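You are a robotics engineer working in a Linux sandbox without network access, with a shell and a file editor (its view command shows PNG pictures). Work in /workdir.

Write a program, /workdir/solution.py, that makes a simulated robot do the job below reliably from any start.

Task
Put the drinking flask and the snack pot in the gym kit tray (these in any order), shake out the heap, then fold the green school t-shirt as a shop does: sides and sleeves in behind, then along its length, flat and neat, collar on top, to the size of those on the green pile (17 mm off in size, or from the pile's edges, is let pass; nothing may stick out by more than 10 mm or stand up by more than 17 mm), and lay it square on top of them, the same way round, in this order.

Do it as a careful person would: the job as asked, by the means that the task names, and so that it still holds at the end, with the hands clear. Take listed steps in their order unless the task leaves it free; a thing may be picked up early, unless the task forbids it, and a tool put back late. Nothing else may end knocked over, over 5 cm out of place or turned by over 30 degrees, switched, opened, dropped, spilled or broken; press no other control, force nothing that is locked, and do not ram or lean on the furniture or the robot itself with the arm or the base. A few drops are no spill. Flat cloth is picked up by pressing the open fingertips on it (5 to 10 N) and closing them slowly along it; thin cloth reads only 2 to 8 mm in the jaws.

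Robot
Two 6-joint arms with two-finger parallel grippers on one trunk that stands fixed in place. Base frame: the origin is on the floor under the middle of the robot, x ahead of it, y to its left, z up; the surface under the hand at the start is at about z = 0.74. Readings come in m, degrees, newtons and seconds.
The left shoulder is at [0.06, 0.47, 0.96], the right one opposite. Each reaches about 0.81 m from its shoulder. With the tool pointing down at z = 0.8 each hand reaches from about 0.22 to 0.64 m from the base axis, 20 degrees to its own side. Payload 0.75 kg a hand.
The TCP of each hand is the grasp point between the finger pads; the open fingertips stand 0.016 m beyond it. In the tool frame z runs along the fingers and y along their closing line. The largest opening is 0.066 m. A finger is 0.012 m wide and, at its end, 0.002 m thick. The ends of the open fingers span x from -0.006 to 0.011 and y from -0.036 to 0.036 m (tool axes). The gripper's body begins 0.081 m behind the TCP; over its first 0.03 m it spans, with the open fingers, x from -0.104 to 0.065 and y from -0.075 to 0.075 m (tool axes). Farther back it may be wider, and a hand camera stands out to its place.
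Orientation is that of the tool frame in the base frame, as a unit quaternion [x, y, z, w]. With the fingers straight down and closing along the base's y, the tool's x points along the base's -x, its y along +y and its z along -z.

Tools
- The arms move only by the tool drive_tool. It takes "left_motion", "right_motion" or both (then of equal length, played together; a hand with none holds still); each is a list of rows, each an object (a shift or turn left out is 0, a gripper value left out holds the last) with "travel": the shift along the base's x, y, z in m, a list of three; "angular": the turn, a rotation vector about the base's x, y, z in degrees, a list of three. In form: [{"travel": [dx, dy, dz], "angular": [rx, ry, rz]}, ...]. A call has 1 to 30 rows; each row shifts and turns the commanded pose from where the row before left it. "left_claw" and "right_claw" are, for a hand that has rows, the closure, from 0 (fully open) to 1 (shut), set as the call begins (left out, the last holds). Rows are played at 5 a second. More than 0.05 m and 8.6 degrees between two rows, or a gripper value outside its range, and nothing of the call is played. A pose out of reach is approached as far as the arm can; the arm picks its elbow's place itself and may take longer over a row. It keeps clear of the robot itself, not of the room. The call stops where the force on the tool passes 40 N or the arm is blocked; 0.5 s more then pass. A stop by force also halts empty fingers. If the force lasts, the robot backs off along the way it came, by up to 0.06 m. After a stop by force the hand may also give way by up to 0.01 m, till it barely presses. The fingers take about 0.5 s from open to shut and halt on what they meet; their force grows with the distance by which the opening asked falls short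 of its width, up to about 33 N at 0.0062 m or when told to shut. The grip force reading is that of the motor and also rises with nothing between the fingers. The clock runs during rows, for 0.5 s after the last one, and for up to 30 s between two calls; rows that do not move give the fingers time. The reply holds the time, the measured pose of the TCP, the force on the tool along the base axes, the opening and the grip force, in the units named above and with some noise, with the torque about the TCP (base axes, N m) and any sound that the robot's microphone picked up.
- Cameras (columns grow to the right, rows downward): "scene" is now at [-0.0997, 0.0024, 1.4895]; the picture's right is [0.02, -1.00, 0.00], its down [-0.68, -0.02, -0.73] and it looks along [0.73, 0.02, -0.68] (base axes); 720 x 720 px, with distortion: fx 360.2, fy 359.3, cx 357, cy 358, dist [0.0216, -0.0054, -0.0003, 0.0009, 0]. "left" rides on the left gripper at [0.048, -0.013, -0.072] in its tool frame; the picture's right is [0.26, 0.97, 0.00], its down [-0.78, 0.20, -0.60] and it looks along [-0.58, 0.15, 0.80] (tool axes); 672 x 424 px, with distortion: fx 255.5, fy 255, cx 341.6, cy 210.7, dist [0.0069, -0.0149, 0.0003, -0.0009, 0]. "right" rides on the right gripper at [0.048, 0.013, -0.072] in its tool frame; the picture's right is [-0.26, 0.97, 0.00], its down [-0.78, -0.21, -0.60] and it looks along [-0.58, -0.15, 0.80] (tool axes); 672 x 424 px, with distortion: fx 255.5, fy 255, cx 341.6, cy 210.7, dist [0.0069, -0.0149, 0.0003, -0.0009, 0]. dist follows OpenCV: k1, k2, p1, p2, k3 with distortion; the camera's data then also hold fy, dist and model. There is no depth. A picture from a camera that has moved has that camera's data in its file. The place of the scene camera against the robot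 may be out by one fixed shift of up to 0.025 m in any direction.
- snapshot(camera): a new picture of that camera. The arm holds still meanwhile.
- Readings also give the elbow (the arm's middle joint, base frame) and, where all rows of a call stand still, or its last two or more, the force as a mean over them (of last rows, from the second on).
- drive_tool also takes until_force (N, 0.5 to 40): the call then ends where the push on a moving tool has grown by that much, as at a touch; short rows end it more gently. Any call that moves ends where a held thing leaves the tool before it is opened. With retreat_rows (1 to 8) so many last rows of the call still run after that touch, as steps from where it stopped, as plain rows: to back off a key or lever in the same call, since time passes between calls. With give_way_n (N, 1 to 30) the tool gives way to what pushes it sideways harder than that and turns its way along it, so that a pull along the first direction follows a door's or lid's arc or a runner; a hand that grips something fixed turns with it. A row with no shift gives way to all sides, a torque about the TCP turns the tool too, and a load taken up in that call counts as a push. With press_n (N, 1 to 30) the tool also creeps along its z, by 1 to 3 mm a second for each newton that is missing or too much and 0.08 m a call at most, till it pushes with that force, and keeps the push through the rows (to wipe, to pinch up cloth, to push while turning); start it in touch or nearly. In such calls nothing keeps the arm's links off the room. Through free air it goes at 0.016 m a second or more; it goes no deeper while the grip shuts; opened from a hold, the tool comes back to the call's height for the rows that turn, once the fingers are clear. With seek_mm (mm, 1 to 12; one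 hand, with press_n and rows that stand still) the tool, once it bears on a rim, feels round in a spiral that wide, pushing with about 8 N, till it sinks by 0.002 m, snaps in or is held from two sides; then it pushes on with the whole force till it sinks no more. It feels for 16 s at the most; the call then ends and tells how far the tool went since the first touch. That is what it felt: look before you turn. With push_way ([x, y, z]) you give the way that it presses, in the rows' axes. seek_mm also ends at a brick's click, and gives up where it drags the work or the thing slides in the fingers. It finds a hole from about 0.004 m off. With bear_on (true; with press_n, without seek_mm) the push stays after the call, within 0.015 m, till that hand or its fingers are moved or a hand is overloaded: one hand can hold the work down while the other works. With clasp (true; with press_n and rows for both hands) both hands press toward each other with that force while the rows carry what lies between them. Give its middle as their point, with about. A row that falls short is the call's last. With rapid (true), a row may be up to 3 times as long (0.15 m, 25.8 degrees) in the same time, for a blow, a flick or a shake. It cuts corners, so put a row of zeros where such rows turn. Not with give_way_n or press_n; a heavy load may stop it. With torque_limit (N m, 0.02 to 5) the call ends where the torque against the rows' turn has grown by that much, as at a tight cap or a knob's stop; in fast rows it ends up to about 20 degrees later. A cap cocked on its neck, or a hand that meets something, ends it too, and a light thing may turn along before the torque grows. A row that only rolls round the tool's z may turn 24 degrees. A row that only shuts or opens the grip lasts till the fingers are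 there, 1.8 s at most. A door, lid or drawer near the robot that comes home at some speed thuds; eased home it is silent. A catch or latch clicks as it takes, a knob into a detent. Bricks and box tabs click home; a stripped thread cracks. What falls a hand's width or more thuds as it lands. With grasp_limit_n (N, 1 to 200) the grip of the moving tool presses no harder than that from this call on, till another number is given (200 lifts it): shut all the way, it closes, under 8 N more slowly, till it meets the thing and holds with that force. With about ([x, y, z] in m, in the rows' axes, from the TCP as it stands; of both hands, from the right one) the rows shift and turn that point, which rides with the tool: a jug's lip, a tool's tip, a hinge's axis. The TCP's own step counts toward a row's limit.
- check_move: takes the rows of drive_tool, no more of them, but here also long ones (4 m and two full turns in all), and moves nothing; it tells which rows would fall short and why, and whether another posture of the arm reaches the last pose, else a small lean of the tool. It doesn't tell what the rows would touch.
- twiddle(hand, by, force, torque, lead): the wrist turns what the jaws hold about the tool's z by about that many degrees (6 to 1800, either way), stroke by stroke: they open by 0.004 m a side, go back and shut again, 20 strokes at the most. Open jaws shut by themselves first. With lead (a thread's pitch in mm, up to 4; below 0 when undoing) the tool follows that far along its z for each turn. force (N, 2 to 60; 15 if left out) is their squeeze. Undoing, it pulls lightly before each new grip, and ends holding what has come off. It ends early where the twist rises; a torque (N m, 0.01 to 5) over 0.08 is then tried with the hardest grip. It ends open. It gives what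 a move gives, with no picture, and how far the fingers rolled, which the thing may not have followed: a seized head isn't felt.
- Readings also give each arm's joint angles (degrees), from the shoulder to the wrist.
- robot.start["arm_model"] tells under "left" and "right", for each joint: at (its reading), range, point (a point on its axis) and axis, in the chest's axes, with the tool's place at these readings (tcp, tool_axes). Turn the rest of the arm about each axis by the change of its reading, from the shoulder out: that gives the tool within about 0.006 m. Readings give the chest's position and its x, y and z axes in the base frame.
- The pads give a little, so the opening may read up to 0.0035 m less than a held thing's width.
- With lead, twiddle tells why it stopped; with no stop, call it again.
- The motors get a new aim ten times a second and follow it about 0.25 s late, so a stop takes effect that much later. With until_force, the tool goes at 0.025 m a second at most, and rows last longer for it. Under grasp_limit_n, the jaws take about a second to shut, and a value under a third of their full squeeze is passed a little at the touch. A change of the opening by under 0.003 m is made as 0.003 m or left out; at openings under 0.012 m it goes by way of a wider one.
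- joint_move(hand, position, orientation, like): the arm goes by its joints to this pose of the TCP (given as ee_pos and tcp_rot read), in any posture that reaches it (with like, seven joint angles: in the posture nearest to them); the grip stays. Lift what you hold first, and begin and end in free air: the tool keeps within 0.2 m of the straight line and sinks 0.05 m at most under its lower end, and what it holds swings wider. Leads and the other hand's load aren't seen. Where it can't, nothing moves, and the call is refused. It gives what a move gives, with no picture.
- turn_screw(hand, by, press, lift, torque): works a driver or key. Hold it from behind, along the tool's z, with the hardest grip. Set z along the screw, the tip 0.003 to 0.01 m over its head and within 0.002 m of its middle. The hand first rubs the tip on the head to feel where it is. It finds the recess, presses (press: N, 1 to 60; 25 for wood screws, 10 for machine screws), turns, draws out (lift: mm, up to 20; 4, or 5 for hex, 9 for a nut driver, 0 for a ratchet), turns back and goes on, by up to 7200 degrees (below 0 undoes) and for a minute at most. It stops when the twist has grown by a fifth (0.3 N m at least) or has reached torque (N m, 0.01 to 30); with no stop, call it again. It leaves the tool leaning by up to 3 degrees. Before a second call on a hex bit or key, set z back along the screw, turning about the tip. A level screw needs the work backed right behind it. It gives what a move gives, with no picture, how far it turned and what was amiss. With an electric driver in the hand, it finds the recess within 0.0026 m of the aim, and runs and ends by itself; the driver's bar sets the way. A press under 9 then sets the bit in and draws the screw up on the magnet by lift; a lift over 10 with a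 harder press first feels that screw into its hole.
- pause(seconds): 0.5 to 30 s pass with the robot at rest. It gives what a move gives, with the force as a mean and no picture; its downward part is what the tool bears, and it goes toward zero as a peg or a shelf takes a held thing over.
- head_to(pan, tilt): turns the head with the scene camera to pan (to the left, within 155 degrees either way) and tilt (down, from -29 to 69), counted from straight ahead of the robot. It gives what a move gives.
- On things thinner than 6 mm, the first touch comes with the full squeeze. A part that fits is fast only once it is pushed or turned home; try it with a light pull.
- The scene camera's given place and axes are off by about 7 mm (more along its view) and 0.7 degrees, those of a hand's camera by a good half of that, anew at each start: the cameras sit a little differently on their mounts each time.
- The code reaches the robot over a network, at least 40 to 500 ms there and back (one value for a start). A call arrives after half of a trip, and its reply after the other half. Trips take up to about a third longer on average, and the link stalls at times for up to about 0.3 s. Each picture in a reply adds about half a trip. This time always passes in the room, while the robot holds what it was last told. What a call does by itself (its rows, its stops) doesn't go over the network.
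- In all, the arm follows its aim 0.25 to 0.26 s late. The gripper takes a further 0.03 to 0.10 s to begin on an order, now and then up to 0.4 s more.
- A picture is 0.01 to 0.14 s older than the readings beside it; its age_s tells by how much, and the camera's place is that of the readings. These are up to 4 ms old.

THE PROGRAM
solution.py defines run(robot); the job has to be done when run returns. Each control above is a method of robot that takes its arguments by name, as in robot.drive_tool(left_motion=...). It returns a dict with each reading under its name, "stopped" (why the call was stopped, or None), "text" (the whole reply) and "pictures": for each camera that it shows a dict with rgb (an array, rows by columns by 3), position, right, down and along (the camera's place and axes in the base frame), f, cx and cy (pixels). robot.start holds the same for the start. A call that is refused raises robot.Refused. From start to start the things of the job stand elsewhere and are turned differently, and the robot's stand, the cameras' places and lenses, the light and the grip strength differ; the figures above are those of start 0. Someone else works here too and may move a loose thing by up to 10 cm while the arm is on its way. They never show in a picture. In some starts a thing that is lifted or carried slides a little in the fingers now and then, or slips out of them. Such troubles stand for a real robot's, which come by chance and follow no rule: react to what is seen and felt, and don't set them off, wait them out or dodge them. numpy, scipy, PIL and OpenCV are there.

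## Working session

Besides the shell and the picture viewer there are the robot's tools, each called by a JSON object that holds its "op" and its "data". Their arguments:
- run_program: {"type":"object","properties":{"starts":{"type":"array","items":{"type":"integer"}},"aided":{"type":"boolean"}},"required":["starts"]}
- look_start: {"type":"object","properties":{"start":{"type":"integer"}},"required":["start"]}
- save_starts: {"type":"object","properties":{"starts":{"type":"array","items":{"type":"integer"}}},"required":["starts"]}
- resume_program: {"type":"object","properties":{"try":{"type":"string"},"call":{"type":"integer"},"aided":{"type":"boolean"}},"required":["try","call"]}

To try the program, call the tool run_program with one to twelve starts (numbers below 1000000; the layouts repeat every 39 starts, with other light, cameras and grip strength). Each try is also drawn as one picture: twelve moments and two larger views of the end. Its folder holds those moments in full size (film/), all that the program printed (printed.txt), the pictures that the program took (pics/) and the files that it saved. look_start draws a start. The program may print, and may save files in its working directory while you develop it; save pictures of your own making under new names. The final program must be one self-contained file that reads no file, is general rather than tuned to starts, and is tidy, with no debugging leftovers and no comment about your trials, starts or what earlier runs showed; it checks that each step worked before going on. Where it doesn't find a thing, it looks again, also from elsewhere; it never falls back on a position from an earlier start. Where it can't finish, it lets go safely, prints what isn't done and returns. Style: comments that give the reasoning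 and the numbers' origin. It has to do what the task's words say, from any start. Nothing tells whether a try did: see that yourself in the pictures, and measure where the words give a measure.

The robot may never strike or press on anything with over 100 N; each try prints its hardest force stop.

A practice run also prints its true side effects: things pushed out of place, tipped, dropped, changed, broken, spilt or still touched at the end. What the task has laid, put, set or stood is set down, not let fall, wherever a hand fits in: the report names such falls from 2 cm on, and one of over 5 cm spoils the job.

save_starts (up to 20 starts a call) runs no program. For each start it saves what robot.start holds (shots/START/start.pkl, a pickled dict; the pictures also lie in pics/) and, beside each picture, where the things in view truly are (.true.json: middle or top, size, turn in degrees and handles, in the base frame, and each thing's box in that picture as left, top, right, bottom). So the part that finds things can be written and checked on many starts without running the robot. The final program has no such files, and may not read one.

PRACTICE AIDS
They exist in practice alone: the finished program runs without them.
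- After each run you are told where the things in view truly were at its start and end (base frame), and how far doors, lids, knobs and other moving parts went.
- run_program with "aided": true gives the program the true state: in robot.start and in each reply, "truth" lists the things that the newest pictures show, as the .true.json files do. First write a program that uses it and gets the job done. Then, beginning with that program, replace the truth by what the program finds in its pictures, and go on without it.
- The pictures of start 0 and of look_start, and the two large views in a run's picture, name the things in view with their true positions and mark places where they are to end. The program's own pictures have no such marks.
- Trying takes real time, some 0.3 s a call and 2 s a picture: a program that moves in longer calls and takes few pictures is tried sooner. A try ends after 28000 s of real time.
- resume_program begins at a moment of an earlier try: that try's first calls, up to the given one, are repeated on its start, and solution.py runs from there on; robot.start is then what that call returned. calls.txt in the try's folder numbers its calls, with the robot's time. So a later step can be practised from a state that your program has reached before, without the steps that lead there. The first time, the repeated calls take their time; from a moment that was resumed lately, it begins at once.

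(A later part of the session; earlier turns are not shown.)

```bash
cd /workdir/dev; cat unfold.py fold.py
```

```text
# ----------------------------------------------------------------------------------------------
# Shaking out the heap
# ----------------------------------------------------------------------------------------------
PACKET_WIDE, PACKET_LONG = 0.189, 0.229     # the shirts on the pile
FOLD_LINE = (0.077, 0.100)      # from the middle line to the pinches for a side fold, at hem and shoulder
BY_EDGE = (0.135, 0.135)        # the same for pinches just inside the hem's corner and the shoulder's seam


def draw_out(bench):
    """The left hand lifts the shirt, shakes it and draws it across the table. What trails is the
    point farthest from the grip, so a corner of the hem or the end of a sleeve."""
    # The way is 0.1 m longer than the shirt, which pulls out a tip that has landed tucked under.
    start, end = np.array([0.28, -0.09]), np.array([0.62, 0.39])

    def over(share, height):
        return aloft("left", start + (end - start) * share, height)

    lift(bench, {"left": [over(0.2, 0.56)]})
    shake(bench, {"left": over(0.2, 0.56)}, times=2)
    carry(bench, {"left": [over(0, 0.53), over(0.15, 0.42), over(0.6, 0.14), over(1, 0.025)]}, speed=0.3)


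def loose_ends(cloth):
    """The heap's corners that the left hand reaches, those that stick out farthest first."""
    # On its far side the heap's outline is that of its top, with bare table at the seeming place.
    corners = [point for point in cloth.corners(0.03)[0] if cloth.inwards(point)[0] > -0.6]
    corners.sort(key=lambda point: -np.linalg.norm(point - cloth.middle))
    return [point for point in corners + [cloth.nearest(SHOULDER["left"][:2])] if in_reach("left", point)]


def take_both_ends(bench, cloth, tips):
    """The left hand draws the shirt out by the first of these tips, and the right one takes what trails."""
    # From a corner, the shirt trails by 0.48 m, or by down to 0.38 m if its end stays curled.
    for enough in (0.375, 0.34, 0.32, 0.30):
        tips = [point for point in tips if in_reach("left", point)]
        if not tips:
            raise Trouble("the shirt is out of reach")
        log('ONE', np.round(tips[0], 3))  #dbg
        take_hold(bench, {"left": tip_grip(cloth, tips[0])})
        draw_out(bench)
        cloth = see_shirt(bench)
        tips = cloth.tips(bench.spot("left"))
        lengths = np.linalg.norm(tips - bench.spot("left"), axis=1)
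        log('strip', np.round(tips[:3], 3).tolist(), np.round(lengths[:3], 3))  #dbg
        ends = [point for point in tips[lengths > enough] if in_reach("right", point)]
        if ends:
            return take_hold(bench, {"right": tip_grip(cloth, ends[0])})
        let_go(bench, ["left"])
    raise Trouble("the heap does not come apart")


def lay_by_ends(bench):
    """Held by two points, the shirt is shaken and laid away from the robot, so that what hung lowest
    lies where both hands reach it."""
    paths = abreast(hang_taut(bench, -0.14)[0], LAY_NEAR)
    paths["left"][-1][0][1] -= 0.025    # slack, or it would spring away when one hand lets go
    spread(bench, paths)


def better_grip(bench, cloth):
    """Which hand is to take which part of the shirt next, and by what grip; None if the outline makes
    no sense. Held by its diagonal, the shirt lies doubled, and the shoulder above the held hem corner
    sticks out. Held by both sleeves, it lies open with the hem towards the robot."""
    left, right = bench.spot("left"), bench.spot("right")
    pose, misfit = cloth.pose_from_grips(left, right)
    held = dict(zip(HANDS, in_shirt(pose, [left, right])))
    log('found', round(misfit, 4), np.round(pose, 3), np.round(in_shirt(pose, [left, right]), 3).tolist())  #dbg
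    low, high = sorted(HANDS, key=lambda hand: held[hand][0])
    if held[low][0] < 0.09:
        side = np.sign(held[low][1])
        hand, part, tip = high, "shoulder", on_shirt(pose, (0.382, BY_EDGE[1] * side))
        point, inwards = cloth.nearest(tip), unit(bench.spot(low) - tip)
        # If the other half reaches over the new line between the hands, it may stay hung over it.
        line = unit(held[high] - held[low])
        shoulder, hem = (abs(wrap(bearing(spot - held[low]) - bearing(line)))
                         for spot in (in_shirt(pose, tip), CORNERS["hem", -side][0]))
        log('clear', round(shoulder - hem))  #dbg
        safe = shoulder > hem - 18      # degrees; the fit is good to 10, and a corner of 4 cm slips off
    else:
        tip, inner = on_shirt(pose, CORNERS["hem", np.sign(held["left"][1])])
        hand, part, point, inwards = "left", "hem", cloth.corner_near(tip, inner), unit(inner - tip)
        safe = point is not None and held[low][0] > 0.2
    if misfit > 0.011 or not safe or np.linalg.norm(point - tip) > 0.035 or not in_reach(hand, point):
        return None
    return hand, part, (point, inwards, bearing(inwards))


def shake_out(bench):
    """Ends with the shirt held along one side. Returns the hand at the hem and the one at the shoulder."""
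    cloth = see_shirt(bench, 0.012)
    take_both_ends(bench, cloth, loose_ends(cloth))
    for attempt in range(7):
        lay_by_ends(bench)
        cloth = see_shirt(bench)
        better = better_grip(bench, cloth)
        if better is None:
            # Whatever the hands hold, the part that hung lowest is a true corner to start from.
            lowest = cloth.tips((bench.spot("left") + bench.spot("right")) / 2 + (0.3, 0))
            log('AGAIN')  #dbg
            let_go(bench, HANDS)
            bench.park(["right"])
            take_both_ends(bench, cloth, lowest)
            continue
        hand, part, grip = better
        log('NEXT', hand, part, np.round(grip[0], 3))  #dbg
        let_go(bench, [hand])
        take_hold(bench, {hand: grip})
        if part == "shoulder":
            return OTHER[hand], hand
    raise Trouble("the shirt does not fall open")




# ----------------------------------------------------------------------------------------------
# Folding
# ----------------------------------------------------------------------------------------------
# The shirt lies across the table, its collar at either hand.
# The widths wanted, from hem to collar. The hem must not show beside the chest, which spreads by 1 cm.
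TAPER = np.linspace(PACKET_WIDE - 0.023, PACKET_WIDE - 0.011, 7)
STRIP_AT = np.array([0.462, 0.03])      # the middle of the strip, once it lies straight ahead
SLIDE = 3               # newtons: enough to take the cloth along, which slides on the table as a whole


def lay_by_side(bench, collar_hand):
    """Held at hem and shoulder, the shirt hangs with what lies beyond the grips folded over. It is laid
    towards the robot, as its lower end sticks out the way the fingers lean and would else land in a pleat.
    The face that the robot sees lands underneath. Returns whether that is the front."""
    swing = 90 - bearing(bench.spot("left") - bench.spot("right"))      # the fingers turn with the fold
    out = {"right": outwards("right", (0.45, -0.095)), "left": outwards("left", (0.45, 0.26))}
    yaws = {hand: out[hand] + np.clip(wrap(yaw_of(bench.wish[hand]) + swing - out[hand]), -100, 100) for hand in HANDS}
    ys, facing = hang_taut(bench, -0.095, yaws)
    paths = abreast(ys, LAY_FAR, yaws)
    for hand in HANDS:
        paths[hand][-1][0][1] -= SIDE[hand] * 0.004
    if collar_hand == "right":      # laid askew, the far sleeve comes within its reach
        for (tip, _), shift in zip(paths["left"][2:], (0.02, 0.045, 0.06)):
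            tip[:2] += (shift, -shift / 12)
    spread(bench, paths)
    return facing


def first_side(bench, hem_hand, collar_hand):
    """Each time it is taken by its far side and laid again, the shirt turns over. Lifted face up by a fold
    line, it lets that side and its sleeve drop behind it, and ends face down with them on top. Returns its
    picture, its pose, its open side and how far the crease is from the middle line at hem and sleeve."""
    side, held = -SIDE[collar_hand], BY_EDGE
    for attempt in range(5):        # each pinch twists front against back a little, so more would not help
        face_down = lay_by_side(bench, collar_hand)
        hem, yaw = bench.spot(hem_hand), bearing(bench.spot(collar_hand) - bench.spot(hem_hand))
        wipe_off(bench, dict.fromkeys(HANDS, way(180)), {hand: aloft(hand, ASIDE[hand], 0.15) for hand in HANDS})
        cloth, edge = see_shirt(bench), EDGE[EDGE[:, 1] * side > -0.06]
        pose = cloth.fit(np.r_[hem + turned((-0.015, held[0] * side), yaw), yaw], edge)
        astray = np.mean(np.abs(cloth.gaps(on_shirt(pose, edge))) > 0.012)
        crease = (cloth.sides(pose, np.linspace(0.03, 0.36, 7)) * -side).max(1)
        log('FLAT', face_down, np.round(pose, 3).tolist(), 'astray', round(astray, 2), 'crease', np.round(crease, 3), 'print', len(cloth.print))  #dbg
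        # The second side makes up for this one's error, but the collar has to stay near the middle.
        if face_down and astray < 0.3 and np.all(np.abs(crease - TAPER / 2) < np.linspace(0.024, 0.018, 7)):
            return cloth, pose, side, (crease[0], np.median(crease[4:]))
        if face_down and attempt > 2:
            break
        held, grips = BY_EDGE if face_down else FOLD_LINE, {}
        for hand, end, aside, sense in zip((hem_hand, collar_hand), (0.0, 0.39), held, (1, -1)):
            inwards, steps = way(pose[2]) * sense, np.arange(-0.04, 0.045, 0.001)
            line = on_shirt(pose, (end, aside * side)) + steps[:, None] * inwards
            first = np.argmax(cloth.gaps(line) < 0)
            log('  edge', round(steps[first], 3))  #dbg
            if astray > 0.45 or abs(steps[first]) > 0.03:
                raise Trouble("the shirt does not lie flat")
            grips[hand] = (line[first], inwards, bearing(inwards))
        take_hold(bench, grips)
    raise Trouble("the first side does not fold")


def second_side(bench, hands, cloth, pose, side, creases):
    """Turns the open side over by the hem's corner and the sleeve's tip. The fingers close across the
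    fold, so that the cloth has only to bend at their ends, not to twist."""
    out, grips = way(pose[2] + 90) * side, {}
    for hand, part in zip(hands, ("hem", "sleeve")):
        tip, inner = on_shirt(pose, CORNERS[part, side])
        corner = cloth.corner_near(tip, inner)
        if corner is None:
            raise Trouble(f"the {part} is not where it should be")
        log('SIDE2', np.round(in_shirt(pose, corner), 3))  #dbg
        grips[hand] = (corner, unit(inner - tip), pose[2])
    take_hold(bench, grips)
    paths = {}
    for hand, crease, wide in zip(hands, creases, TAPER[[0, -1]]):
        # Shutting, the inner finger has drawn the whole shirt after it by half the opening.
        start = bench.spot(hand)
        reach = (start - pose[:2]) @ out - (wide - crease) - PINCH / 2
        paths[hand] = [(at(start - out * 2 * reach * share, rise * reach + above), None) for share, rise, above in
                       ((0.15, 0.45, 0.025), (0.5, 0.75, 0.025), (0.85, 0.4, 0.016), (1, 0, 0.012))]
    carry(bench, paths, speed=0.13, rows=[2, 3, 3, 2])
    bench.look()  #dbg
    wipe_off(bench, dict.fromkeys(HANDS, -out), {hand: (PARK[hand], tool(-30 * SIDE[hand])) for hand in HANDS})


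def see_strip(bench, yaw):
    cloth = see_shirt(bench, 0.008)
    pose, length, widths = cloth.oblong(yaw)
    log('STRIP', np.round(pose, 3), round(length, 3), np.round(widths, 3))  #dbg
    if abs(length - SHIRT_LONG) > 0.04 or np.abs(widths - TAPER).max() > 0.03:
        raise Trouble("the sides are not folded in neatly")
    return cloth, pose, length


def slide_strip(bench, pose, sense):
    """The shut fingers press on the strip and slide it round by the side `sense`, till it lies straight
    ahead with the collar towards the robot."""
    start, turn = on_shirt(pose, (SHIRT_LONG / 2, 0)), wrap(180 - pose[2]) * 1.05       # soft arms give some back

    def hands_at(share, heights):
        # Going ahead first and aside last, its corners stay on the table and off the board.
        ahead, aside = math.sin(share * math.pi / 2), 1 - math.cos(share * math.pi / 2)
        middle, yaw = start + (STRIP_AT - start) * (ahead, aside), pose[2] + turn * share
        spots = {hand: middle + way(yaw) * (0.028 + 0.112 * sense * SIDE[hand]) for hand in HANDS}
        return {hand: (at(spots[hand], heights[hand]),
                       tool(yaw - 135 * sense - 50 * SIDE[hand], 10, outwards(hand, spots[hand]))) for hand in HANDS}

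    above, low = (hands_at(0, dict.fromkeys(HANDS, height)) for height in (0.1, 0.04))
    bench.go({hand: [above[hand], low[hand]] for hand in HANDS}, claw=1)
    bench.move({hand: [(at(low[hand][0], 0.012) - bench.lag(hand), None)] for hand in HANDS}, speed=0.06)
    bench.press(HANDS, SLIDE, rows=8)
    steps = [hands_at(share, {hand: bench.aim[hand][0][2] - TABLE for hand in HANDS}) for share in np.arange(1, 7) / 6]
    bench.go({hand: [step[hand] for step in steps] for hand in HANDS}, speed=0.09, press_n=SLIDE, push_way=[0, 0, -1])
    bench.go({hand: [(bench.aim[hand][0] + UP * 0.09, None), (at((0.38, 0.03 + 0.25 * SIDE[hand]), 0.15), tool(-70 * SIDE[hand], 15))]
              for hand in HANDS}, claw=closure(PINCH))


def corner_turn(hand, yaw, lean, swing=135):
    """The tool's turn at a near corner of cloth that stretches away towards `yaw`. It closes along the
    corner's bisector and leans in from the side, which keeps the two grippers' bodies apart. `swing`
    runs down to 40 degrees as the cloth is turned over."""
    return tool(yaw - swing * SIDE[hand], lean, yaw - max(swing * 2 / 3, 38) * SIDE[hand])


def corner_grips(cloth, frame, ahead):
    """For the near corners, which lie so far ahead in `frame`. The outer finger starts on the table beyond
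    the corner, so that it gathers all layers."""
    sides = cloth.sides(frame, [ahead + 0.03])[0, ::-1]
    return {hand: (on_shirt(frame, (ahead, side)), way(frame[2] - 45 * SIDE[hand]), corner_turn(hand, frame[2], 13))
            for hand, side in zip(HANDS, sides)}


def turn_strip(bench, collar_hand):
    """Both hands reach both of its ends only if it lies straight ahead. Returns its pose and the grips
    for its shoulders."""
    cloth, pose, length = see_strip(bench, 90 * SIDE[collar_hand])
    for near_hand in (collar_hand, "right", "right"):       # for a second go, its far end is nearer to the left one
        slide_strip(bench, pose, SIDE[near_hand])
        cloth, pose, length = see_strip(bench, 180)
        grips = corner_grips(cloth, from_other_end(pose, length), 0.021)    # the shoulders slope by that much
        if (abs(wrap(pose[2] - 180)) < 9 and abs(pose[1] - STRIP_AT[1]) < 0.03
                and all(in_reach(hand, point + inwards * INSET) for hand, (point, inwards, _) in grips.items())):
            return pose, grips
    raise Trouble("the shirt does not slide into place")


def fold_length(bench, pose, grips):
    """The shoulders go over onto the hem like a page, which leaves the chest on top and all else under it."""
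    take_hold(bench, grips, 0.056)
    yaw, half = wrap(pose[2] - 180), np.linalg.norm(grips["left"][0] - grips["right"][0]) / 2 - 0.015

    def follow(frame, stations, speed):
        """Stations are (ahead, height, lean, swing)."""
        carry(bench, {hand: [(at(on_shirt(frame, (ahead, half * SIDE[hand])), height), corner_turn(hand, yaw, lean, swing))
                             for ahead, height, lean, swing in stations] for hand in HANDS}, speed=speed)

    # Drawn towards the robot first, the strip lies taut. The higher the hands, the nearer its hem comes,
    # till the right one, whose wrist is bent the more, reaches past it.
    held = np.r_[(bench.spot("left") + bench.spot("right")) / 2, yaw]
    follow(held, [(0, 0.02, 18, 135)], 0.1)
    for height in (0.1, 0.14, 0.18):
        follow(held, [(min(0.255 - held[0], 0), height, 20 + 100 * height, 128)], 0.1)
        cloth = see_shirt(bench, 0.008)
        drawn = cloth.rear(pose)
        hem = np.r_[on_shirt(pose, (drawn, cloth.sides(pose, drawn + np.array([0.03, 0.06])).mean())), yaw]
        log('HEM', np.round(hem, 3), 'half', round(half, 3))  #dbg
        if np.linalg.norm(on_shirt(hem, (0.03, -half)) - SHOULDER["right"][:2]) < 0.725:
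            break
    # The chest is the longer half by 5 cm, of which the neck and the cloth beyond the grips make up 2.5.
    # The shoulders come down steeply, as they would drag the lower half along once they lay on it.
    # Their last centimetre does just that, which smooths the chest.
    follow(hem, [(-0.3, max(height, 0.125), 35, 115), (-0.17, 0.16, 40, 90), (-0.055, 0.135, 46, 62), (-0.002, 0.07, 46, 45),
                 (0.02, 0.03, 46, 40), (0.03, 0.025, 46, 38)], 0.22)
    wipe_off(bench, {hand: way(yaw + 40 * SIDE[hand]) for hand in HANDS},
             {hand: (PARK[hand], tool(-20 * SIDE[hand])) for hand in HANDS}, rise=0.008)
```

```bash
cd /workdir/dev; cat pile.py job.py debug.py m1.py e1.py build.sh
```

```text
# ----------------------------------------------------------------------------------------------
# Onto the pile
# ----------------------------------------------------------------------------------------------
BOARD_LEFT = -0.165         # y of the board's left edge
MEETING = -0.212            # y of the pile's middle at which both hands work on it, clear of the tray
CHEST = 0.025               # the height of the folded shirt's chest over what it lies on


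def push_pile(bench, aside):
    """The right hand's open fingertips push the pile so far to the left. They have to pass over the
    board and under the upper shirt, so they feel for the ground first."""
    # The pile squares itself to the two tips, which are some degrees off their reading. So they are
    # turned against the turn that it has taken so far.
    yaw, push = bench.pile_home[2] - np.clip(bench.pile[2] - bench.pile_home[2], -10, 10), np.array([0, np.sign(aside)])
    turn = tool(yaw + 90, 25, bearing(push))        # leant, the fingers keep off the shirts on top
    start = bench.pile[:2] + (0.005, 0) - push * (PACKET_WIDE / 2 + FINGER_EDGE + 0.024)
    back = -turn.apply(UP)
    bench.go({"right": [(at(bench.aim["right"][0], max(bench.aim["right"][0][2] - TABLE, 0.16)), None),
                        (at(start, 0.015) + back * 0.14, turn), (at(start, 0.015), None)]}, claw=0)
    bench.press(["right"], 3, rows=10)
    height = bench.tip("right")[2] - TABLE + 0.016 - (BOARD if start[1] < BOARD_LEFT else 0)
    bench.move({"right": [(at(start, height + 0.02), None), (at(start, height), None),
                          (at(start + push * (abs(aside) + 0.024), height), None), (None, None)]}, speed=0.06)
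    off = at(bench.aim["right"][0][:2] - push * 0.02, height)
    bench.go({"right": [(off, None), (off + back * 0.15, None), (PARK["right"] + (0, -0.1, 0), tool(40))]})


def slide_pile(bench, y):
    """Its outline changes with a third shirt on it, so the print on top tells how far it has gone."""
    give = 0.008        # of the cloth and the soft arm; it grows by what a push has fallen short
    for attempt in range(5):
        aside = y - bench.pile[1]
        if abs(aside) < 0.018:
            return
        to_print = see_pile(bench, PILE_TOP + CHEST / 2)[1] - bench.pile
        push_pile(bench, aside + np.sign(aside) * give)
        bench.pile = bench.pile + (0, aside / 2, 0)     # the middle of where it may be now
        bench.pile = see_pile(bench, PILE_TOP + CHEST / 2)[1] - to_print
        log('SLID', np.round(bench.pile, 3), 'to', round(y, 3), 'home', np.round(bench.pile_home, 3)); pile_truth('  ')  #dbg
        give = np.clip(give + (y - bench.pile[1]) * np.sign(aside) / 2, 0, 0.025)
    raise Trouble("the pile does not slide")


def draw_pile_near(bench):
    """The left arm is too short for the pile, so the pile comes some way to meet it."""
    bench.pile = bench.find("pile", near=(bench.pile, 0.13))
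    if bench.pile_home is None:
        bench.pile_home = bench.pile
    slide_pile(bench, MEETING)


def push_pile_back(bench):
    if bench.pile_home is not None:
        slide_pile(bench, bench.pile_home[1])


def see_packet(bench):
    """Checks the folded shirt. Returns its picture, the pose of its crease, and how far to the left of
    its middle line the sun lies."""
    cloth = see_shirt(bench, 0.012)
    pose, length, widths = cloth.oblong(0)
    sun = see_sun(cloth.view, bench.balance, on_shirt(pose, (length - 0.105, 0)), CHEST)
    log('PACKET', np.round(pose, 3), round(length, 3), np.round(widths, 3), 'sun', sun is not None and np.round(in_shirt(pose, sun) - (length, 0), 3), len(cloth.print), 'bulge', round(cloth.bulge(pose, length), 4))  #dbg
    if sun is None or abs(in_shirt(pose, sun)[1]) > 0.025:
        raise Trouble("the chest does not lie on top")
    # The raised crease makes it seem 8 mm shorter, and its rounded sides 3 mm wider than it is.
    if (abs(length + 0.008 - PACKET_LONG) > 0.02 or np.abs(widths - 0.003 - PACKET_WIDE).max() > 0.02
            or cloth.bulge(pose, length) > 0.007):
        raise Trouble("the length is not folded neatly")
    return cloth, pose, in_shirt(pose, sun)[1]


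def grips_pose(bench):
    """Midway between the hands, and the bearing square to them."""
    left, right = bench.spot("left"), bench.spot("right")
    return np.r_[(left + right) / 2, bearing(left - right) - 90]


def lay_on_pile(bench):
    """Both hands draw the folded shirt onto the pile by the corners of its crease, where all layers are
    joined. Its open end trails, so no flap can fall out. Returns the pose that its print should have."""
    see_packet(bench)
    draw_pile_near(bench)
    cloth, pose, aside = see_packet(bench)
    below = see_pile(bench, PILE_TOP)[1]
    # With sun over sun the collars agree. Let go, the shirt settles by 3 mm and 1.5 degrees to the left.
    goal = np.r_[on_shirt(below, (0.002, aside - 0.003)), below[2]]
    take_hold(bench, corner_grips(cloth, pose, 0.007), 0.06)
    start, half = grips_pose(bench), bench.span() / 2 + 0.004
    sun_held = np.array([0.068, aside - in_shirt(pose, start)[1]])      # seen from the grips
    end = np.r_[on_shirt(goal, -sun_held), goal[2] + start[2] - pose[2] - 1.5]
    log('END', 'below', np.round(below, 3), 'goal', np.round(goal, 3), 'end', np.round(end, 3), 'half', round(half, 3), 'skew', round(start[2] - pose[2], 1))  #dbg

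    def follow(stations, speed, lags=dict.fromkeys(HANDS, 0)):
        """Stations are (middle, yaw, height). The left hand leans the more, which keeps its camera off the print."""
        carry(bench, {hand: [(at(xy + way(yaw + 90) * half * SIDE[hand], height) - lags[hand],
                              corner_turn(hand, yaw, 26 + 4 * SIDE[hand])) for xy, yaw, height in stations]
                      for hand in HANDS}, speed=speed)

    # It swings round its open end to beyond the pile, and comes over the far edge askew to miss the tray.
    over, askew = PILE_TOP + 0.045, 42 - end[2]
    follow([(start[:2], start[2], 0.04), (start[:2] + (0.015, -0.07), start[2] + 22, over),
            (on_shirt(end, (0.18, -0.01)), 42, over), (on_shirt(end, (0.12, -0.015)), end[2] + askew * 0.57, over - 0.005),
            (on_shirt(end, (0.065, -0.008)), end[2] + askew * 0.18, over - 0.012),
            (on_shirt(end, (0.025, -0.005)), end[2], PILE_TOP + 0.024)], 0.09)
    for attempt in range(4):
        # The camera's error is the same for both suns. Cloth can be drawn, but hardly pushed.
        held = grips_pose(bench)
        sun = see_sun(bench.look(), bench.balance, on_shirt(held, sun_held), PILE_TOP + CHEST)
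        if sun is None:
            sun = on_shirt(held, sun_held)
        sun_held, (ahead, left) = in_shirt(held, sun), -in_shirt(goal, sun)
        turn = end[2] - held[2]
        log('STEER', round(ahead, 4), round(left, 4), round(turn, 1), 'held', np.round(sun_held, 3))  #dbg
        if ahead > -0.004 and abs(left) < 0.004 and abs(turn) < 1.5 or attempt == 3:
            break
        middle = sun + turned(held[:2] - sun, turn) + turned((min(ahead, 0.002), left), goal[2])
        follow([(middle, end[2], PILE_TOP + 0.017)], 0.05, {hand: bench.lag(hand) for hand in HANDS})
    let_go(bench, HANDS, 0.022)
    bench.go({hand: [(bench.aim[hand][0] + np.r_[way(end[2] + 135 * SIDE[hand]) * 0.035, rise], None) for rise in (0.008, 0.08)]
              for hand in HANDS}, speed=0.1)
    bench.go({"left": [(at((0.38, 0.1), 0.13), tool(-90, 35))], "right": [(PARK["right"] + (0, -0.1, 0), tool(0))]}, claw=0); bench.picture("left")  #dbg
    bench.park()
    return goal


def check_on_pile(bench, goal):
    """Print up, square, and nothing hanging over. The pile's own foot seems to stick out by 2 to 3 cm
    on the two sides that face the head."""
    top, found = see_pile(bench, PILE_TOP + CHEST)
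    outline = in_shirt(bench.pile, top.outline)
    beyond = np.r_[outline.max(0), -outline.min(0)] - np.tile((PACKET_LONG, PACKET_WIDE), 2) / 2 - (0, 0.02, 0.03, 0)
    log('CHECK', 'print', len(top.print), np.round(in_shirt(goal, found), 3), round(found[2] - goal[2], 1), 'beyond', np.round(beyond, 3)); pile_truth('LAID')  #dbg
    if np.abs(in_shirt(goal, found)).max() > 0.015 or abs(found[2] - goal[2]) > 12 or beyond.max() > 0.018:
        raise Trouble("the shirt does not lie square on the pile")


# ----------------------------------------------------------------------------------------------
# The job
# ----------------------------------------------------------------------------------------------
def lay_aside(bench):
    """An empty hand makes way. Whatever cloth is held comes down on the bare table and is let go."""
    held = holding(bench)
    if len(held) == 1:
        bench.park([OTHER[held[0]]])
    if held:
        shift = np.array([0, max(-0.08 - min(bench.spot(hand)[1] for hand in held), 0), 0])
        ends = {hand: np.clip(bench.tip(hand) + shift, (0.28, -1, TABLE + 0.1), (0.55, 0.42, 2)) for hand in held}
        bench.move({hand: [(at(bench.tip(hand), end[2] - TABLE), None), (end, None),
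                           aloft(hand, end[:2], 0.055, yaw_of(bench.wish[hand]))] for hand, end in ends.items()})
    let_go(bench, HANDS)
    bench.park()


def fetch(bench):
    """If the shirt lies on the pile or elsewhere beyond the left hand, the right one brings it back."""
    try:
        cloth, floor = see_shirt(bench, 0.012), 0.01
        if loose_ends(cloth):
            return
        spot = from_plan(np.unravel_index(np.argmin(cloth.outside), cloth.mask.shape))      # deepest in the cloth
    except Trouble:
        spot, floor = bench.pile[:2], PILE_TOP + 0.015
    press_on(bench, {"right": (spot, pinch_turn("right", spot, outwards("right", spot)))}, 0.05, floor, 5)
    if shut(bench, ["right"], rows=6):
        carry(bench, {"right": [aloft("right", xy, height) for xy, height in
                                ((spot, 0.15), (spot, 0.56), ((0.38, 0.08), 0.56), ((0.42, 0.08), 0.06))]})
    lay_aside(bench)


def fold_shirt(bench):
    """Cloth that has gone wrong is hard to put right in place, so any failure leads back to a heap."""
    for attempt in range(5):
        try:
            if attempt:
                lay_aside(bench)
                fetch(bench)
            bench.pile = bench.find("pile", near=PILE_SIDE)
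            push_pile_back(bench)
            pickle.dump(bench.pile, open('pile.pkl', 'wb'))  #dbg
            hands = shake_out(bench)
            second_side(bench, hands, *first_side(bench, *hands))
            fold_length(bench, *turn_strip(bench, hands[1]))
            check_on_pile(bench, lay_on_pile(bench))
            return
        except Trouble as trouble:
            print(f"The fold has failed: {trouble}.")
            log('TROUBLE', trouble)  #dbg
            if bench.reply['clock'] > 150: raise  #dbg
    raise Trouble("the shirt would not fold")


def run(robot):
    bench = Bench(robot)
    steps = [("calibrate the head camera", Bench.calibrate),
             ("put the flask and the snack pot in the tray", stow),
             ("shake out the shirt, fold it and lay it on the pile", fold_shirt),
             ("push the pile back to its place", push_pile_back)]
    for number, (_, step) in enumerate(steps):
        try:
            step(bench)
            pickle.dump((bench.fix, bench.offset, bench.balance, bench.hand_balance, bench.mount), open('cal.pkl', 'wb'))  #dbg
        except Trouble as trouble:
            print(f"Stopped, as {trouble}. Not done: " + "; ".join(task for task, _ in steps[number:]) + ".")
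            try:
                lay_aside(bench)
            except Trouble as further:
                print(f"The hands have not made way, as {further}.")
            return
    inspect(bench)  #dbg
    print("Done.")

# ---- development only
import os, time, pickle, sys
START=int(os.getcwd().split('start')[-1].split('_')[0]) if 'start' in os.path.basename(os.getcwd()) else 0
_T0=time.time(); _LOG=open('log.txt','a') if 'runs' in os.getcwd() else sys.stdout
TRUTH=[None]; PICS=[]
def log(*a):
    print(*a,file=_LOG,flush=True)
def truth(name='green school t-shirt'):
    t=[x for x in (TRUTH[0] or []) if x['name']==name]
    return t[0] if t else None
_move=Arms.move; _pic=Arms.picture; _NCALL=[0]
def _caller():
    f=sys._getframe(2)
    while f.f_code.co_name in('go','carry','follow'): f=f.f_back
    return f
def _lmove(s,paths,*a,**k):
    stop=_move(s,paths,*a,**k); r=s.reply
    o='[%4.0f|%5.1f] %s'%(time.time()-_T0,r['clock'],(_caller()).f_code.co_name[:12].ljust(12))
    for h in paths:
        z=s.turn(h).apply(UP)
        o+=' %s %s e=%s l=%.0f F=%s w=%.1f'%(h[0].upper(),np.round(s.tip(h),3),np.round((s.tip(h)-s.aim[h][0])*1000).astype(int),np.degrees(np.arccos(min(-z[2],1))),np.round(r[h+'_contact_force']).astype(int),r[h+'_width']*1000)
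    ex=[l for l in r['text'].split('\n') if not l.startswith(('left_','right_','clock','chest','head','left joints allow','right joints allow','stops so far'))]
    log(o,*ex); _state(s)
    return stop
def _lpic(s,camera):
    r=s.robot.snapshot(camera=camera); TRUTH[0]=r.get('truth') or TRUTH[0]; t=truth()
    f=sorted(x for x in os.listdir('pics') if x.endswith(camera+'.png'))
    f=f[-1] if f else '?'
    log('  pic',f,*((t['own_corners'],t.get('neck'),'open',t['lies_open'],'top',t['top_z']) if t and camera=='scene' else ()))
    PICS.append(dict(file=f,reply={k:v for k,v in s.reply.items() if k not in('pictures','truth')},truth=TRUTH[0],aim={h:(s.aim[h][0],s.aim[h][1].as_quat()) for h in HANDS},wish={h:s.wish[h].as_quat() for h in HANDS}))
    pickle.dump(PICS,open('pics.pkl','wb')); _state(s)
    return r['pictures'][camera]
Arms.move=_lmove; Arms.picture=_lpic

_locate=locate
def locate(view,balance,name,near,within):
    p,q=_locate(view,balance,name,near,within)
    N={'pot':'snack pot','flask':'drinking flask','tray':'gym kit tray','pile':'folded green t-shirt'}
    t=truth(N.get(name))
    log('  locate',name,np.round(p,3),'q=%.2f'%q,*(('err',np.round((p[:2]-t['centre'][:2])*1000)) if t else ()))
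    return p,q
def guarded(f):
    def run(robot):
        try: f(robot)
        except Exception as e:
            import traceback; log(traceback.format_exc()); print('ERR',repr(e)[:100])
    return run
def resumed(robot,run_dir):
    """dev: a Bench in the state of an earlier run at this moment"""
    d='/workdir/runs/'+run_dir; now=robot.start['clock']; log('resume at',now,sorted(robot.start)[:4])
    b=Bench(robot)
    b.fix,b.offset,b.balance,b.hand_balance,b.mount=(pickle.load(open(d+"/cal.pkl","rb"))+(0,))[:5]
    pickle.dump((b.fix,b.offset,b.balance,b.hand_balance),open('cal.pkl','wb'))
    if os.path.exists(d+'/pile.pkl'): b.pile=pickle.load(open(d+'/pile.pkl','rb')); pickle.dump(b.pile,open('pile.pkl','wb'))
    if os.path.exists(d+'/states.pkl'): S=pickle.load(open(d+'/states.pkl','rb'))
    else: S=[dict(p,clock=p['reply']['clock']) for p in pickle.load(open(d+'/pics.pkl','rb'))]
    p=[p for p in S if p['clock']<=now+0.05][-1]
    for h in HANDS:
        b.aim[h]=(p['aim'][h][0],Rotation.from_quat(p['aim'][h][1])); b.wish[h]=Rotation.from_quat(p['wish'][h]) if 'wish' in p else b.aim[h][1]
    STATES.append(p)
    return b
STATES=[]
def _state(s):
    STATES.append(dict(clock=s.reply['clock'],aim={h:(s.aim[h][0],s.aim[h][1].as_quat()) for h in HANDS},wish={h:s.wish[h].as_quat() for h in HANDS}))
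    pickle.dump(STATES,open('states.pkl','wb'))
def pile_truth(tag):
    for t in TRUTH[0] or []:
        if t['name']=='green school t-shirt': log(tag,'shirt',t['centre'],t['corners'],t['top_z'])
    log(tag,'pile',[(t['centre'],t['yaw']) for t in TRUTH[0] or [] if t['name']=='folded green t-shirt'])

def inspect(b):
    b.go({'right':[(at(b.pile[:2]+(-0.01,-0.013),0.27),tool(0,-22)),(None,None),(None,None)]},claw=0); b.picture('right')
    b.park(['right']); b.look(); pile_truth('END')

run=guarded(run)

def run(robot):
    b=resumed(robot,'028_start46')
    b.park()
    cloth,pose,length=see_strip(b,180)
    slide_strip(b,pose,-1)
    cloth,pose,length=see_strip(b,180)
    fold_length(b,pose,corner_grips(cloth,from_other_end(pose,length),0.021))
    check_on_pile(b,lay_on_pile(b))
    push_pile_back(b)
    inspect(b)
run=guarded(run)
#!/bin/sh
# usage: build.sh part part ...
cd /workdir; : > solution.py
for p in "$@"; do cat dev/$p.py >> solution.py; done
python3 -m py_compile solution.py && rm -rf __pycache__
```

```bash
cd /tmp/t; cat close2.py; cat dry7.py | head -80; nproc; ls /workdir/runs | tail -30
```

```text
import numpy; numpy.set_printoptions(suppress=True)
import sys,re,glob,os; sys.path.insert(0,'/workdir/dev')
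from off import *
ns=load('motion','camera','things','bench'); ns['log']=lambda *a:0
globals().update({k:ns[k] for k in ns if not k.startswith('__')})
R={'pot':[],'flask':[]}
for d in sorted(glob.glob('/workdir/runs/05[12]_*')+glob.glob('/workdir/runs/04[4-6]_*')):
    try: c=cal(d); P={p['file']:p for p in pickle.load(open(d+'/pics.pkl','rb'))}
    except Exception: continue
    if len(c)<5: continue
    L=open(d+'/log.txt').read()
    for z,f in re.findall(r'\] take +R \[ ?[\d.-]+ +[\d.-]+ +([\d.]+) *\][^\n]*\n  pic (\d+_right.png)',L):
        z=float(z); name='pot' if z<0.815 else 'flask'
        r=P[f]['reply']; turn=Rotation.from_quat(r['right_tcp_rot']); tip=np.array(r['right_ee_pos'])+c[1]['right']+turn.apply(UP)*0.016
        t=[t for t in P[f]['truth'] if t['name']==('snack pot' if name=='pot' else 'drinking flask')]
        if not t: continue
        t=t[0]; T=np.array(t['centre'][:2])
        v=View(picture(f'{d}/pics/{f}'),np.r_[c[1]['right']-turn.apply((0,c[4],0)),0,0,0])
        top=POT_TALL if name=='pot' else FLASK_BLUE-0.02
        ground=at(T,BOARD+top)+np.c_[square(0.06,0.002),np.zeros(61*61)]
        w=v.sample(likeness(v,c[3],*SHAPES[name][0]),ground[None])[0]; cen=(w@ground/max(w.sum(),1e-6))[:2]
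        W=w.reshape(61,61)>0.3; parts,n=ndimage.label(ndimage.binary_closing(W,iterations=2)); pts=ground[(parts==1+np.argmax(np.bincount(parts.ravel(),minlength=2)[1:])).ravel(),:2]; M=cv2.moments(cv2.convexHull((pts*1000).astype(np.float32))); p=np.array([M['m10']/M['m00']/1000,M['m01']/M['m00']/1000,t['yaw']+90]); q=M['m00']/100; yaw=yaw_of(turn); fr=lambda e:np.array([e@way(yaw),e@way(yaw+90)])*1000
        row=[*fr(cen-T),*fr(p[:2]-T),wrap(p[2]-t['yaw']-90,180) if name=='pot' else 0,q]
        R[name].append(row); print(d[-11:],name.ljust(5),np.round(row,2),'tipped' if t['centre'][2]>0.768 and name=='pot' else '')
for n in R: a=np.array(R[n]); print(n,np.round([np.median(a,0),a.std(0),a.min(0),a.max(0)],2))
exec(open('/tmp/t/dry2.py').read().split("def endgame")[0])
def synth2(poly):
    c=synth(poly); c.view=None; c.print=np.zeros((1400,2)); return c
def strip(sense,start,after):
    b=fresh()
    seq=[rect(start,0.425,0.182),rect(after,0.42,0.182)]+[rect((0.67,0.03,180),0.42,0.182)]*(abs(after[1]-0.03)>0.03)
    def see(bench,h=0):
        return synth2(seq.pop(0) if seq else rect((after[0]-0.05,after[1],after[2]),0.33,0.182))
    S_.see_shirt=see; c0=b.reply['clock']
    fold_length(b,*turn_strip(b,'left' if sense>0 else 'right')); b.park()
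    return 't=%.0f'%(b.reply['clock']-c0)
def endgame(pile,packet=(0.44,0.035,0),dyaw=0,short=0.008):
    b=fresh(pile); state={'p':np.array(pile,float)}
    S_.see_shirt=lambda bench,h=0: synth2(rect(packet,0.229,0.195))
    pp=S_._pp if hasattr(S_,'_pp') else S_.push_pile; S_._pp=pp
    def push(bench,aside): pp(bench,aside); state['p']=state['p']+(-0.005,aside-np.sign(aside)*short,dyaw)
    S_.push_pile=push
    b.find=lambda *a,**k: state['p'].copy()
    S_.see_pile=lambda bench,h:(None,np.r_[on_shirt(state['p'],(-0.011,0)),state['p'][2]])
    S_.see_sun=lambda v,bal,near,h: near if h<0.04 else on_shirt(grips_pose(b),(0.07,0.005))
    c0=b.reply['clock']
    lay_on_pile(b); d=b.pile[1]; push_pile_back(b)
    return 'met %.3f left %.3f  t=%.0f'%(d,b.pile[1]-pile[1],b.reply['clock']-c0)
if __name__=='__main__':
    for sense,start in ((1,(0.35,-0.125,85)),(-1,(0.412,0.289,-97.5))):
        for after in ((0.675,0.035,180),(0.655,0.02,186),(0.69,0.058,174),(0.69,0.058,187),(0.66,0.002,173),(0.69,0.09,190),(0.6,-0.06,165)):
            attempt((sense,after),lambda:strip(sense,start,after))
    for x,y,yaw,dy in [(0.38,-0.31,0,0),(0.392,-0.332,6,8),(0.392,-0.332,-5,-8),(0.367,-0.295,6,8),(0.367,-0.332,-5,-8),(0.367,-0.295,-5,0),(0.40,-0.40,0,0),(0.45,-0.3,0,0),(0.34,-0.25,10,0)]:
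        attempt((x,y,yaw,dy),lambda:endgame((x,y,yaw),dyaw=dy)); attempt((x,y,yaw,dy,'short'),lambda:endgame((x,y,yaw),dyaw=dy,short=0.025))
    for pk in [(0.42,0.06,-9),(0.42,0.01,9),(0.47,0.06,9),(0.47,0.01,-9)]:
        attempt(pk,lambda:endgame((0.38,-0.31,0),pk))
2
046_start58
046_start6
047_start46
048_start46
049_start46
050_start46
051_start16
051_start23
051_start24
051_start25
051_start26
051_start27
051_start28
051_start29
051_start40
051_start64
051_start7
051_start9
052_start30
052_start31
052_start32
052_start34
052_start36
052_start38
052_start41
052_start45
052_start47
052_start48
052_start58
052_start64
```

```bash
cd /tmp/t; sed -i 's/top=POT_TALL if name==.pot. else FLASK_BLUE-0.02/top=(POT_TALL if name=="pot" else FLASK_BLUE)-0.005/' close2.py; python3 close2.py 2>&1 | tail -90
```

```text
045_start12 pot   [ 5.58  1.86  5.99  2.19  0.   32.4 ] 
045_start12 flask [-8.65  3.56 -4.41  3.16  0.   23.08] 
045_start17 pot   [-6.18  1.48 -5.92  1.44  0.   42.02] 
045_start17 flask [-14.29   4.33  -9.1    2.55   0.    29.84] 
045_start40 pot   [-0.81  1.18 -0.26  1.82  0.   41.36] 
045_start40 flask [-7.76  4.17 -3.6   2.65  0.   29.64] 
045_start42 pot   [ 2.77  4.22  5.17  9.26  0.   38.56] 
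045_start42 flask [-9.31  3.71 -4.92  3.79  0.   22.62] 
045_start58 pot   [ 4.31  5.62  4.76  8.04  0.   31.2 ] 
045_start58 flask [-15.08   5.35 -11.41   5.59   0.    20.16] 
046_start10 pot   [ 6.52 -0.43  6.69 -0.48  0.   33.42] 
046_start10 flask [-7.37  1.87 -4.1   1.34  0.   23.32] 
046_start17 pot   [-6.19  2.04 -6.28  1.85  0.   41.34] 
046_start17 flask [-14.05   4.56  -8.65   2.97   0.    29.08] 
/046_start2 pot   [ 7.56  3.28  8.04  2.95  0.   33.88] 
/046_start2 flask [-5.49  4.35 -1.67  3.26  0.   22.56] 
046_start37 pot   [-3.09 -6.22 -1.66 -3.95  0.   30.52] 
046_start37 flask [-8.27  1.74 -4.61  0.55  0.   23.34] 
046_start40 pot   [-0.58  1.16 -0.06  1.97  0.   40.34] 
046_start40 flask [-6.96  4.32 -2.36  2.61  0.   31.48] 
046_start42 pot   [ 3.48  4.95  5.37  9.48  0.   37.78] 
046_start42 flask [-9.09  4.74 -4.81  4.42  0.   22.6 ] 
046_start58 pot   [ 4.07  5.55  4.56  7.91  0.   30.72] 
046_start58 flask [-14.66   5.84 -12.32   6.26   0.    20.16] 
/046_start6 pot   [-2.72 -7.27 -2.45 -7.31  0.   30.14] 
/046_start6 flask [-11.78  -0.2   -8.15  -1.28   0.    22.54] 
051_start16 pot   [ 8.22  2.39  8.91  2.83  0.   43.46] 
051_start16 flask [-3.59  2.46  0.58  1.47  0.   31.4 ] 
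051_start23 pot   [ 2.93 -2.76  4.05 -1.24  0.   36.  ] 
051_start23 flask [-3.56  1.33  0.29  0.15  0.   26.06] 
051_start24 pot   [-5.11 -2.77 -4.79 -2.66  0.   28.56] 
051_start24 flask [-16.16   1.37 -13.05  -0.02   0.    19.64] 
051_start25 pot   [-1.36  0.62  1.17  3.66  0.   37.98] 
051_start25 flask [-10.91   5.07  -6.62   4.33   0.    24.96] 
051_start26 pot   [-7.27 -9.07 -6.52 -7.43  0.   27.42] 
051_start26 flask [-17.03   1.35 -13.88   0.73   0.    19.22] 
051_start26 flask [-5.64  0.07 -2.37  0.15  0.   12.  ] 
051_start27 pot   [ 1.29 -3.39  1.95 -2.33  0.   32.14] 
051_start27 flask [-4.28  3.   -1.04  1.97  0.   25.4 ] 
051_start28 pot   [-0.72 -2.64 -0.05 -2.31  0.   36.26] 
051_start28 flask [-15.     2.23 -10.39   1.49   0.    23.96] 
051_start29 pot   [ 6.69  4.92  7.61  5.39  0.   39.44] 
051_start29 flask [-3.16  5.05  1.01  3.61  0.   27.22] 
051_start40 pot   [-0.15  1.37  0.49  2.35  0.   41.  ] 
051_start40 flask [-6.48  3.81 -1.76  2.11  0.   30.94] 
051_start64 pot   [ 0.69 -0.76  1.02  2.05  0.   32.12] 
051_start64 flask [-6.43  7.17 -2.78  6.34  0.   24.46] 
/051_start7 pot   [ 2.22  1.96  2.45  2.16  0.   37.68] 
/051_start7 flask [-4.75  3.18 -0.35  2.75  0.   27.34] 
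/051_start9 pot   [ 4.87 -1.7   5.89 -0.93  0.   36.82] 
/051_start9 flask [-3.54  0.77  0.9  -0.42  0.   25.96] 
052_start30 pot   [-0.43 -1.87 -0.24 -1.1   0.   31.72] 
052_start30 flask [-7.4   1.9  -3.53  0.58  0.   23.18] 
052_start31 pot   [ 4.19  0.86  4.8   0.83  0.   38.46] 
052_start31 flask [-6.5   4.71 -1.36  3.02  0.   28.12] 
052_start32 pot   [ 9.6   1.94 10.08  2.28  0.   43.12] 
052_start32 flask [-7.12  3.71 -2.42  3.46  0.   29.6 ] 
052_start34 pot   [ -7.31 -15.93  -8.09 -10.21   0.    22.54] 
052_start34 pot   [-3.17  4.64 -2.03  4.99  0.   30.8 ] tipped
052_start34 pot   [-5.19  5.6  -3.81  5.96  0.   30.24] tipped
052_start34 pot   [-6.62  6.23 -5.27  6.47  0.   27.2 ] tipped
052_start36 pot   [ 0.75  1.76  2.41  3.43  0.   41.94] 
052_start36 flask [-9.57  5.51 -4.62  5.    0.   28.5 ] 
052_start38 pot   [ 4.02 -4.51  4.64 -4.29  0.   31.4 ] 
052_start38 flask [-6.74  0.75 -3.16 -0.59  0.   25.44] 
052_start41 pot   [ 4.23 -0.44  5.95  0.08  0.   36.38] 
052_start41 flask [-5.81  3.05 -2.23  1.73  0.   27.44] 
052_start45 pot   [ 1.03 -7.97  1.91 -7.39  0.   30.8 ] 
052_start45 flask [-7.34 -0.74 -3.62 -1.45  0.   22.16] 
052_start47 pot   [ 0.69 -0.19  2.12  2.47  0.   32.98] 
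052_start47 flask [-11.13   3.96  -7.74   3.68   0.    22.02] 
052_start48 pot   [ 9.26 -2.61 10.01 -2.03  0.   40.76] 
052_start48 flask [ 1.53 -0.08  6.11 -1.44  0.   31.48] 
052_start58 pot   [ 3.28  5.84  3.43  8.27  0.   29.84] 
052_start58 flask [-14.52   6.22 -11.27   6.39   0.    20.62] 
052_start58 flask [-5.84  6.88 -3.    6.72  0.   20.86] 
052_start64 pot   [-1.98  0.67  1.96  2.55  0.   30.2 ] 
052_start64 flask [-6.9   6.32 -3.02  5.55  0.   24.48] 
pot [[  0.89   1.01   2.04   2.01   0.    33.65]
 [  4.62   4.63   4.69   4.64   0.     5.1 ]
 [ -7.31 -15.93  -8.09 -10.21   0.    22.54]
 [  9.6    6.23  10.08   9.48   0.    43.46]]
flask [[ -7.36   3.71  -3.56   2.63   0.    24.47]
 [  4.21   2.06   4.36   2.28   0.     4.14]
 [-17.03  -0.74 -13.88  -1.45   0.    12.  ]
 [  1.53   7.17   6.11   6.72   0.    31.48]]
```

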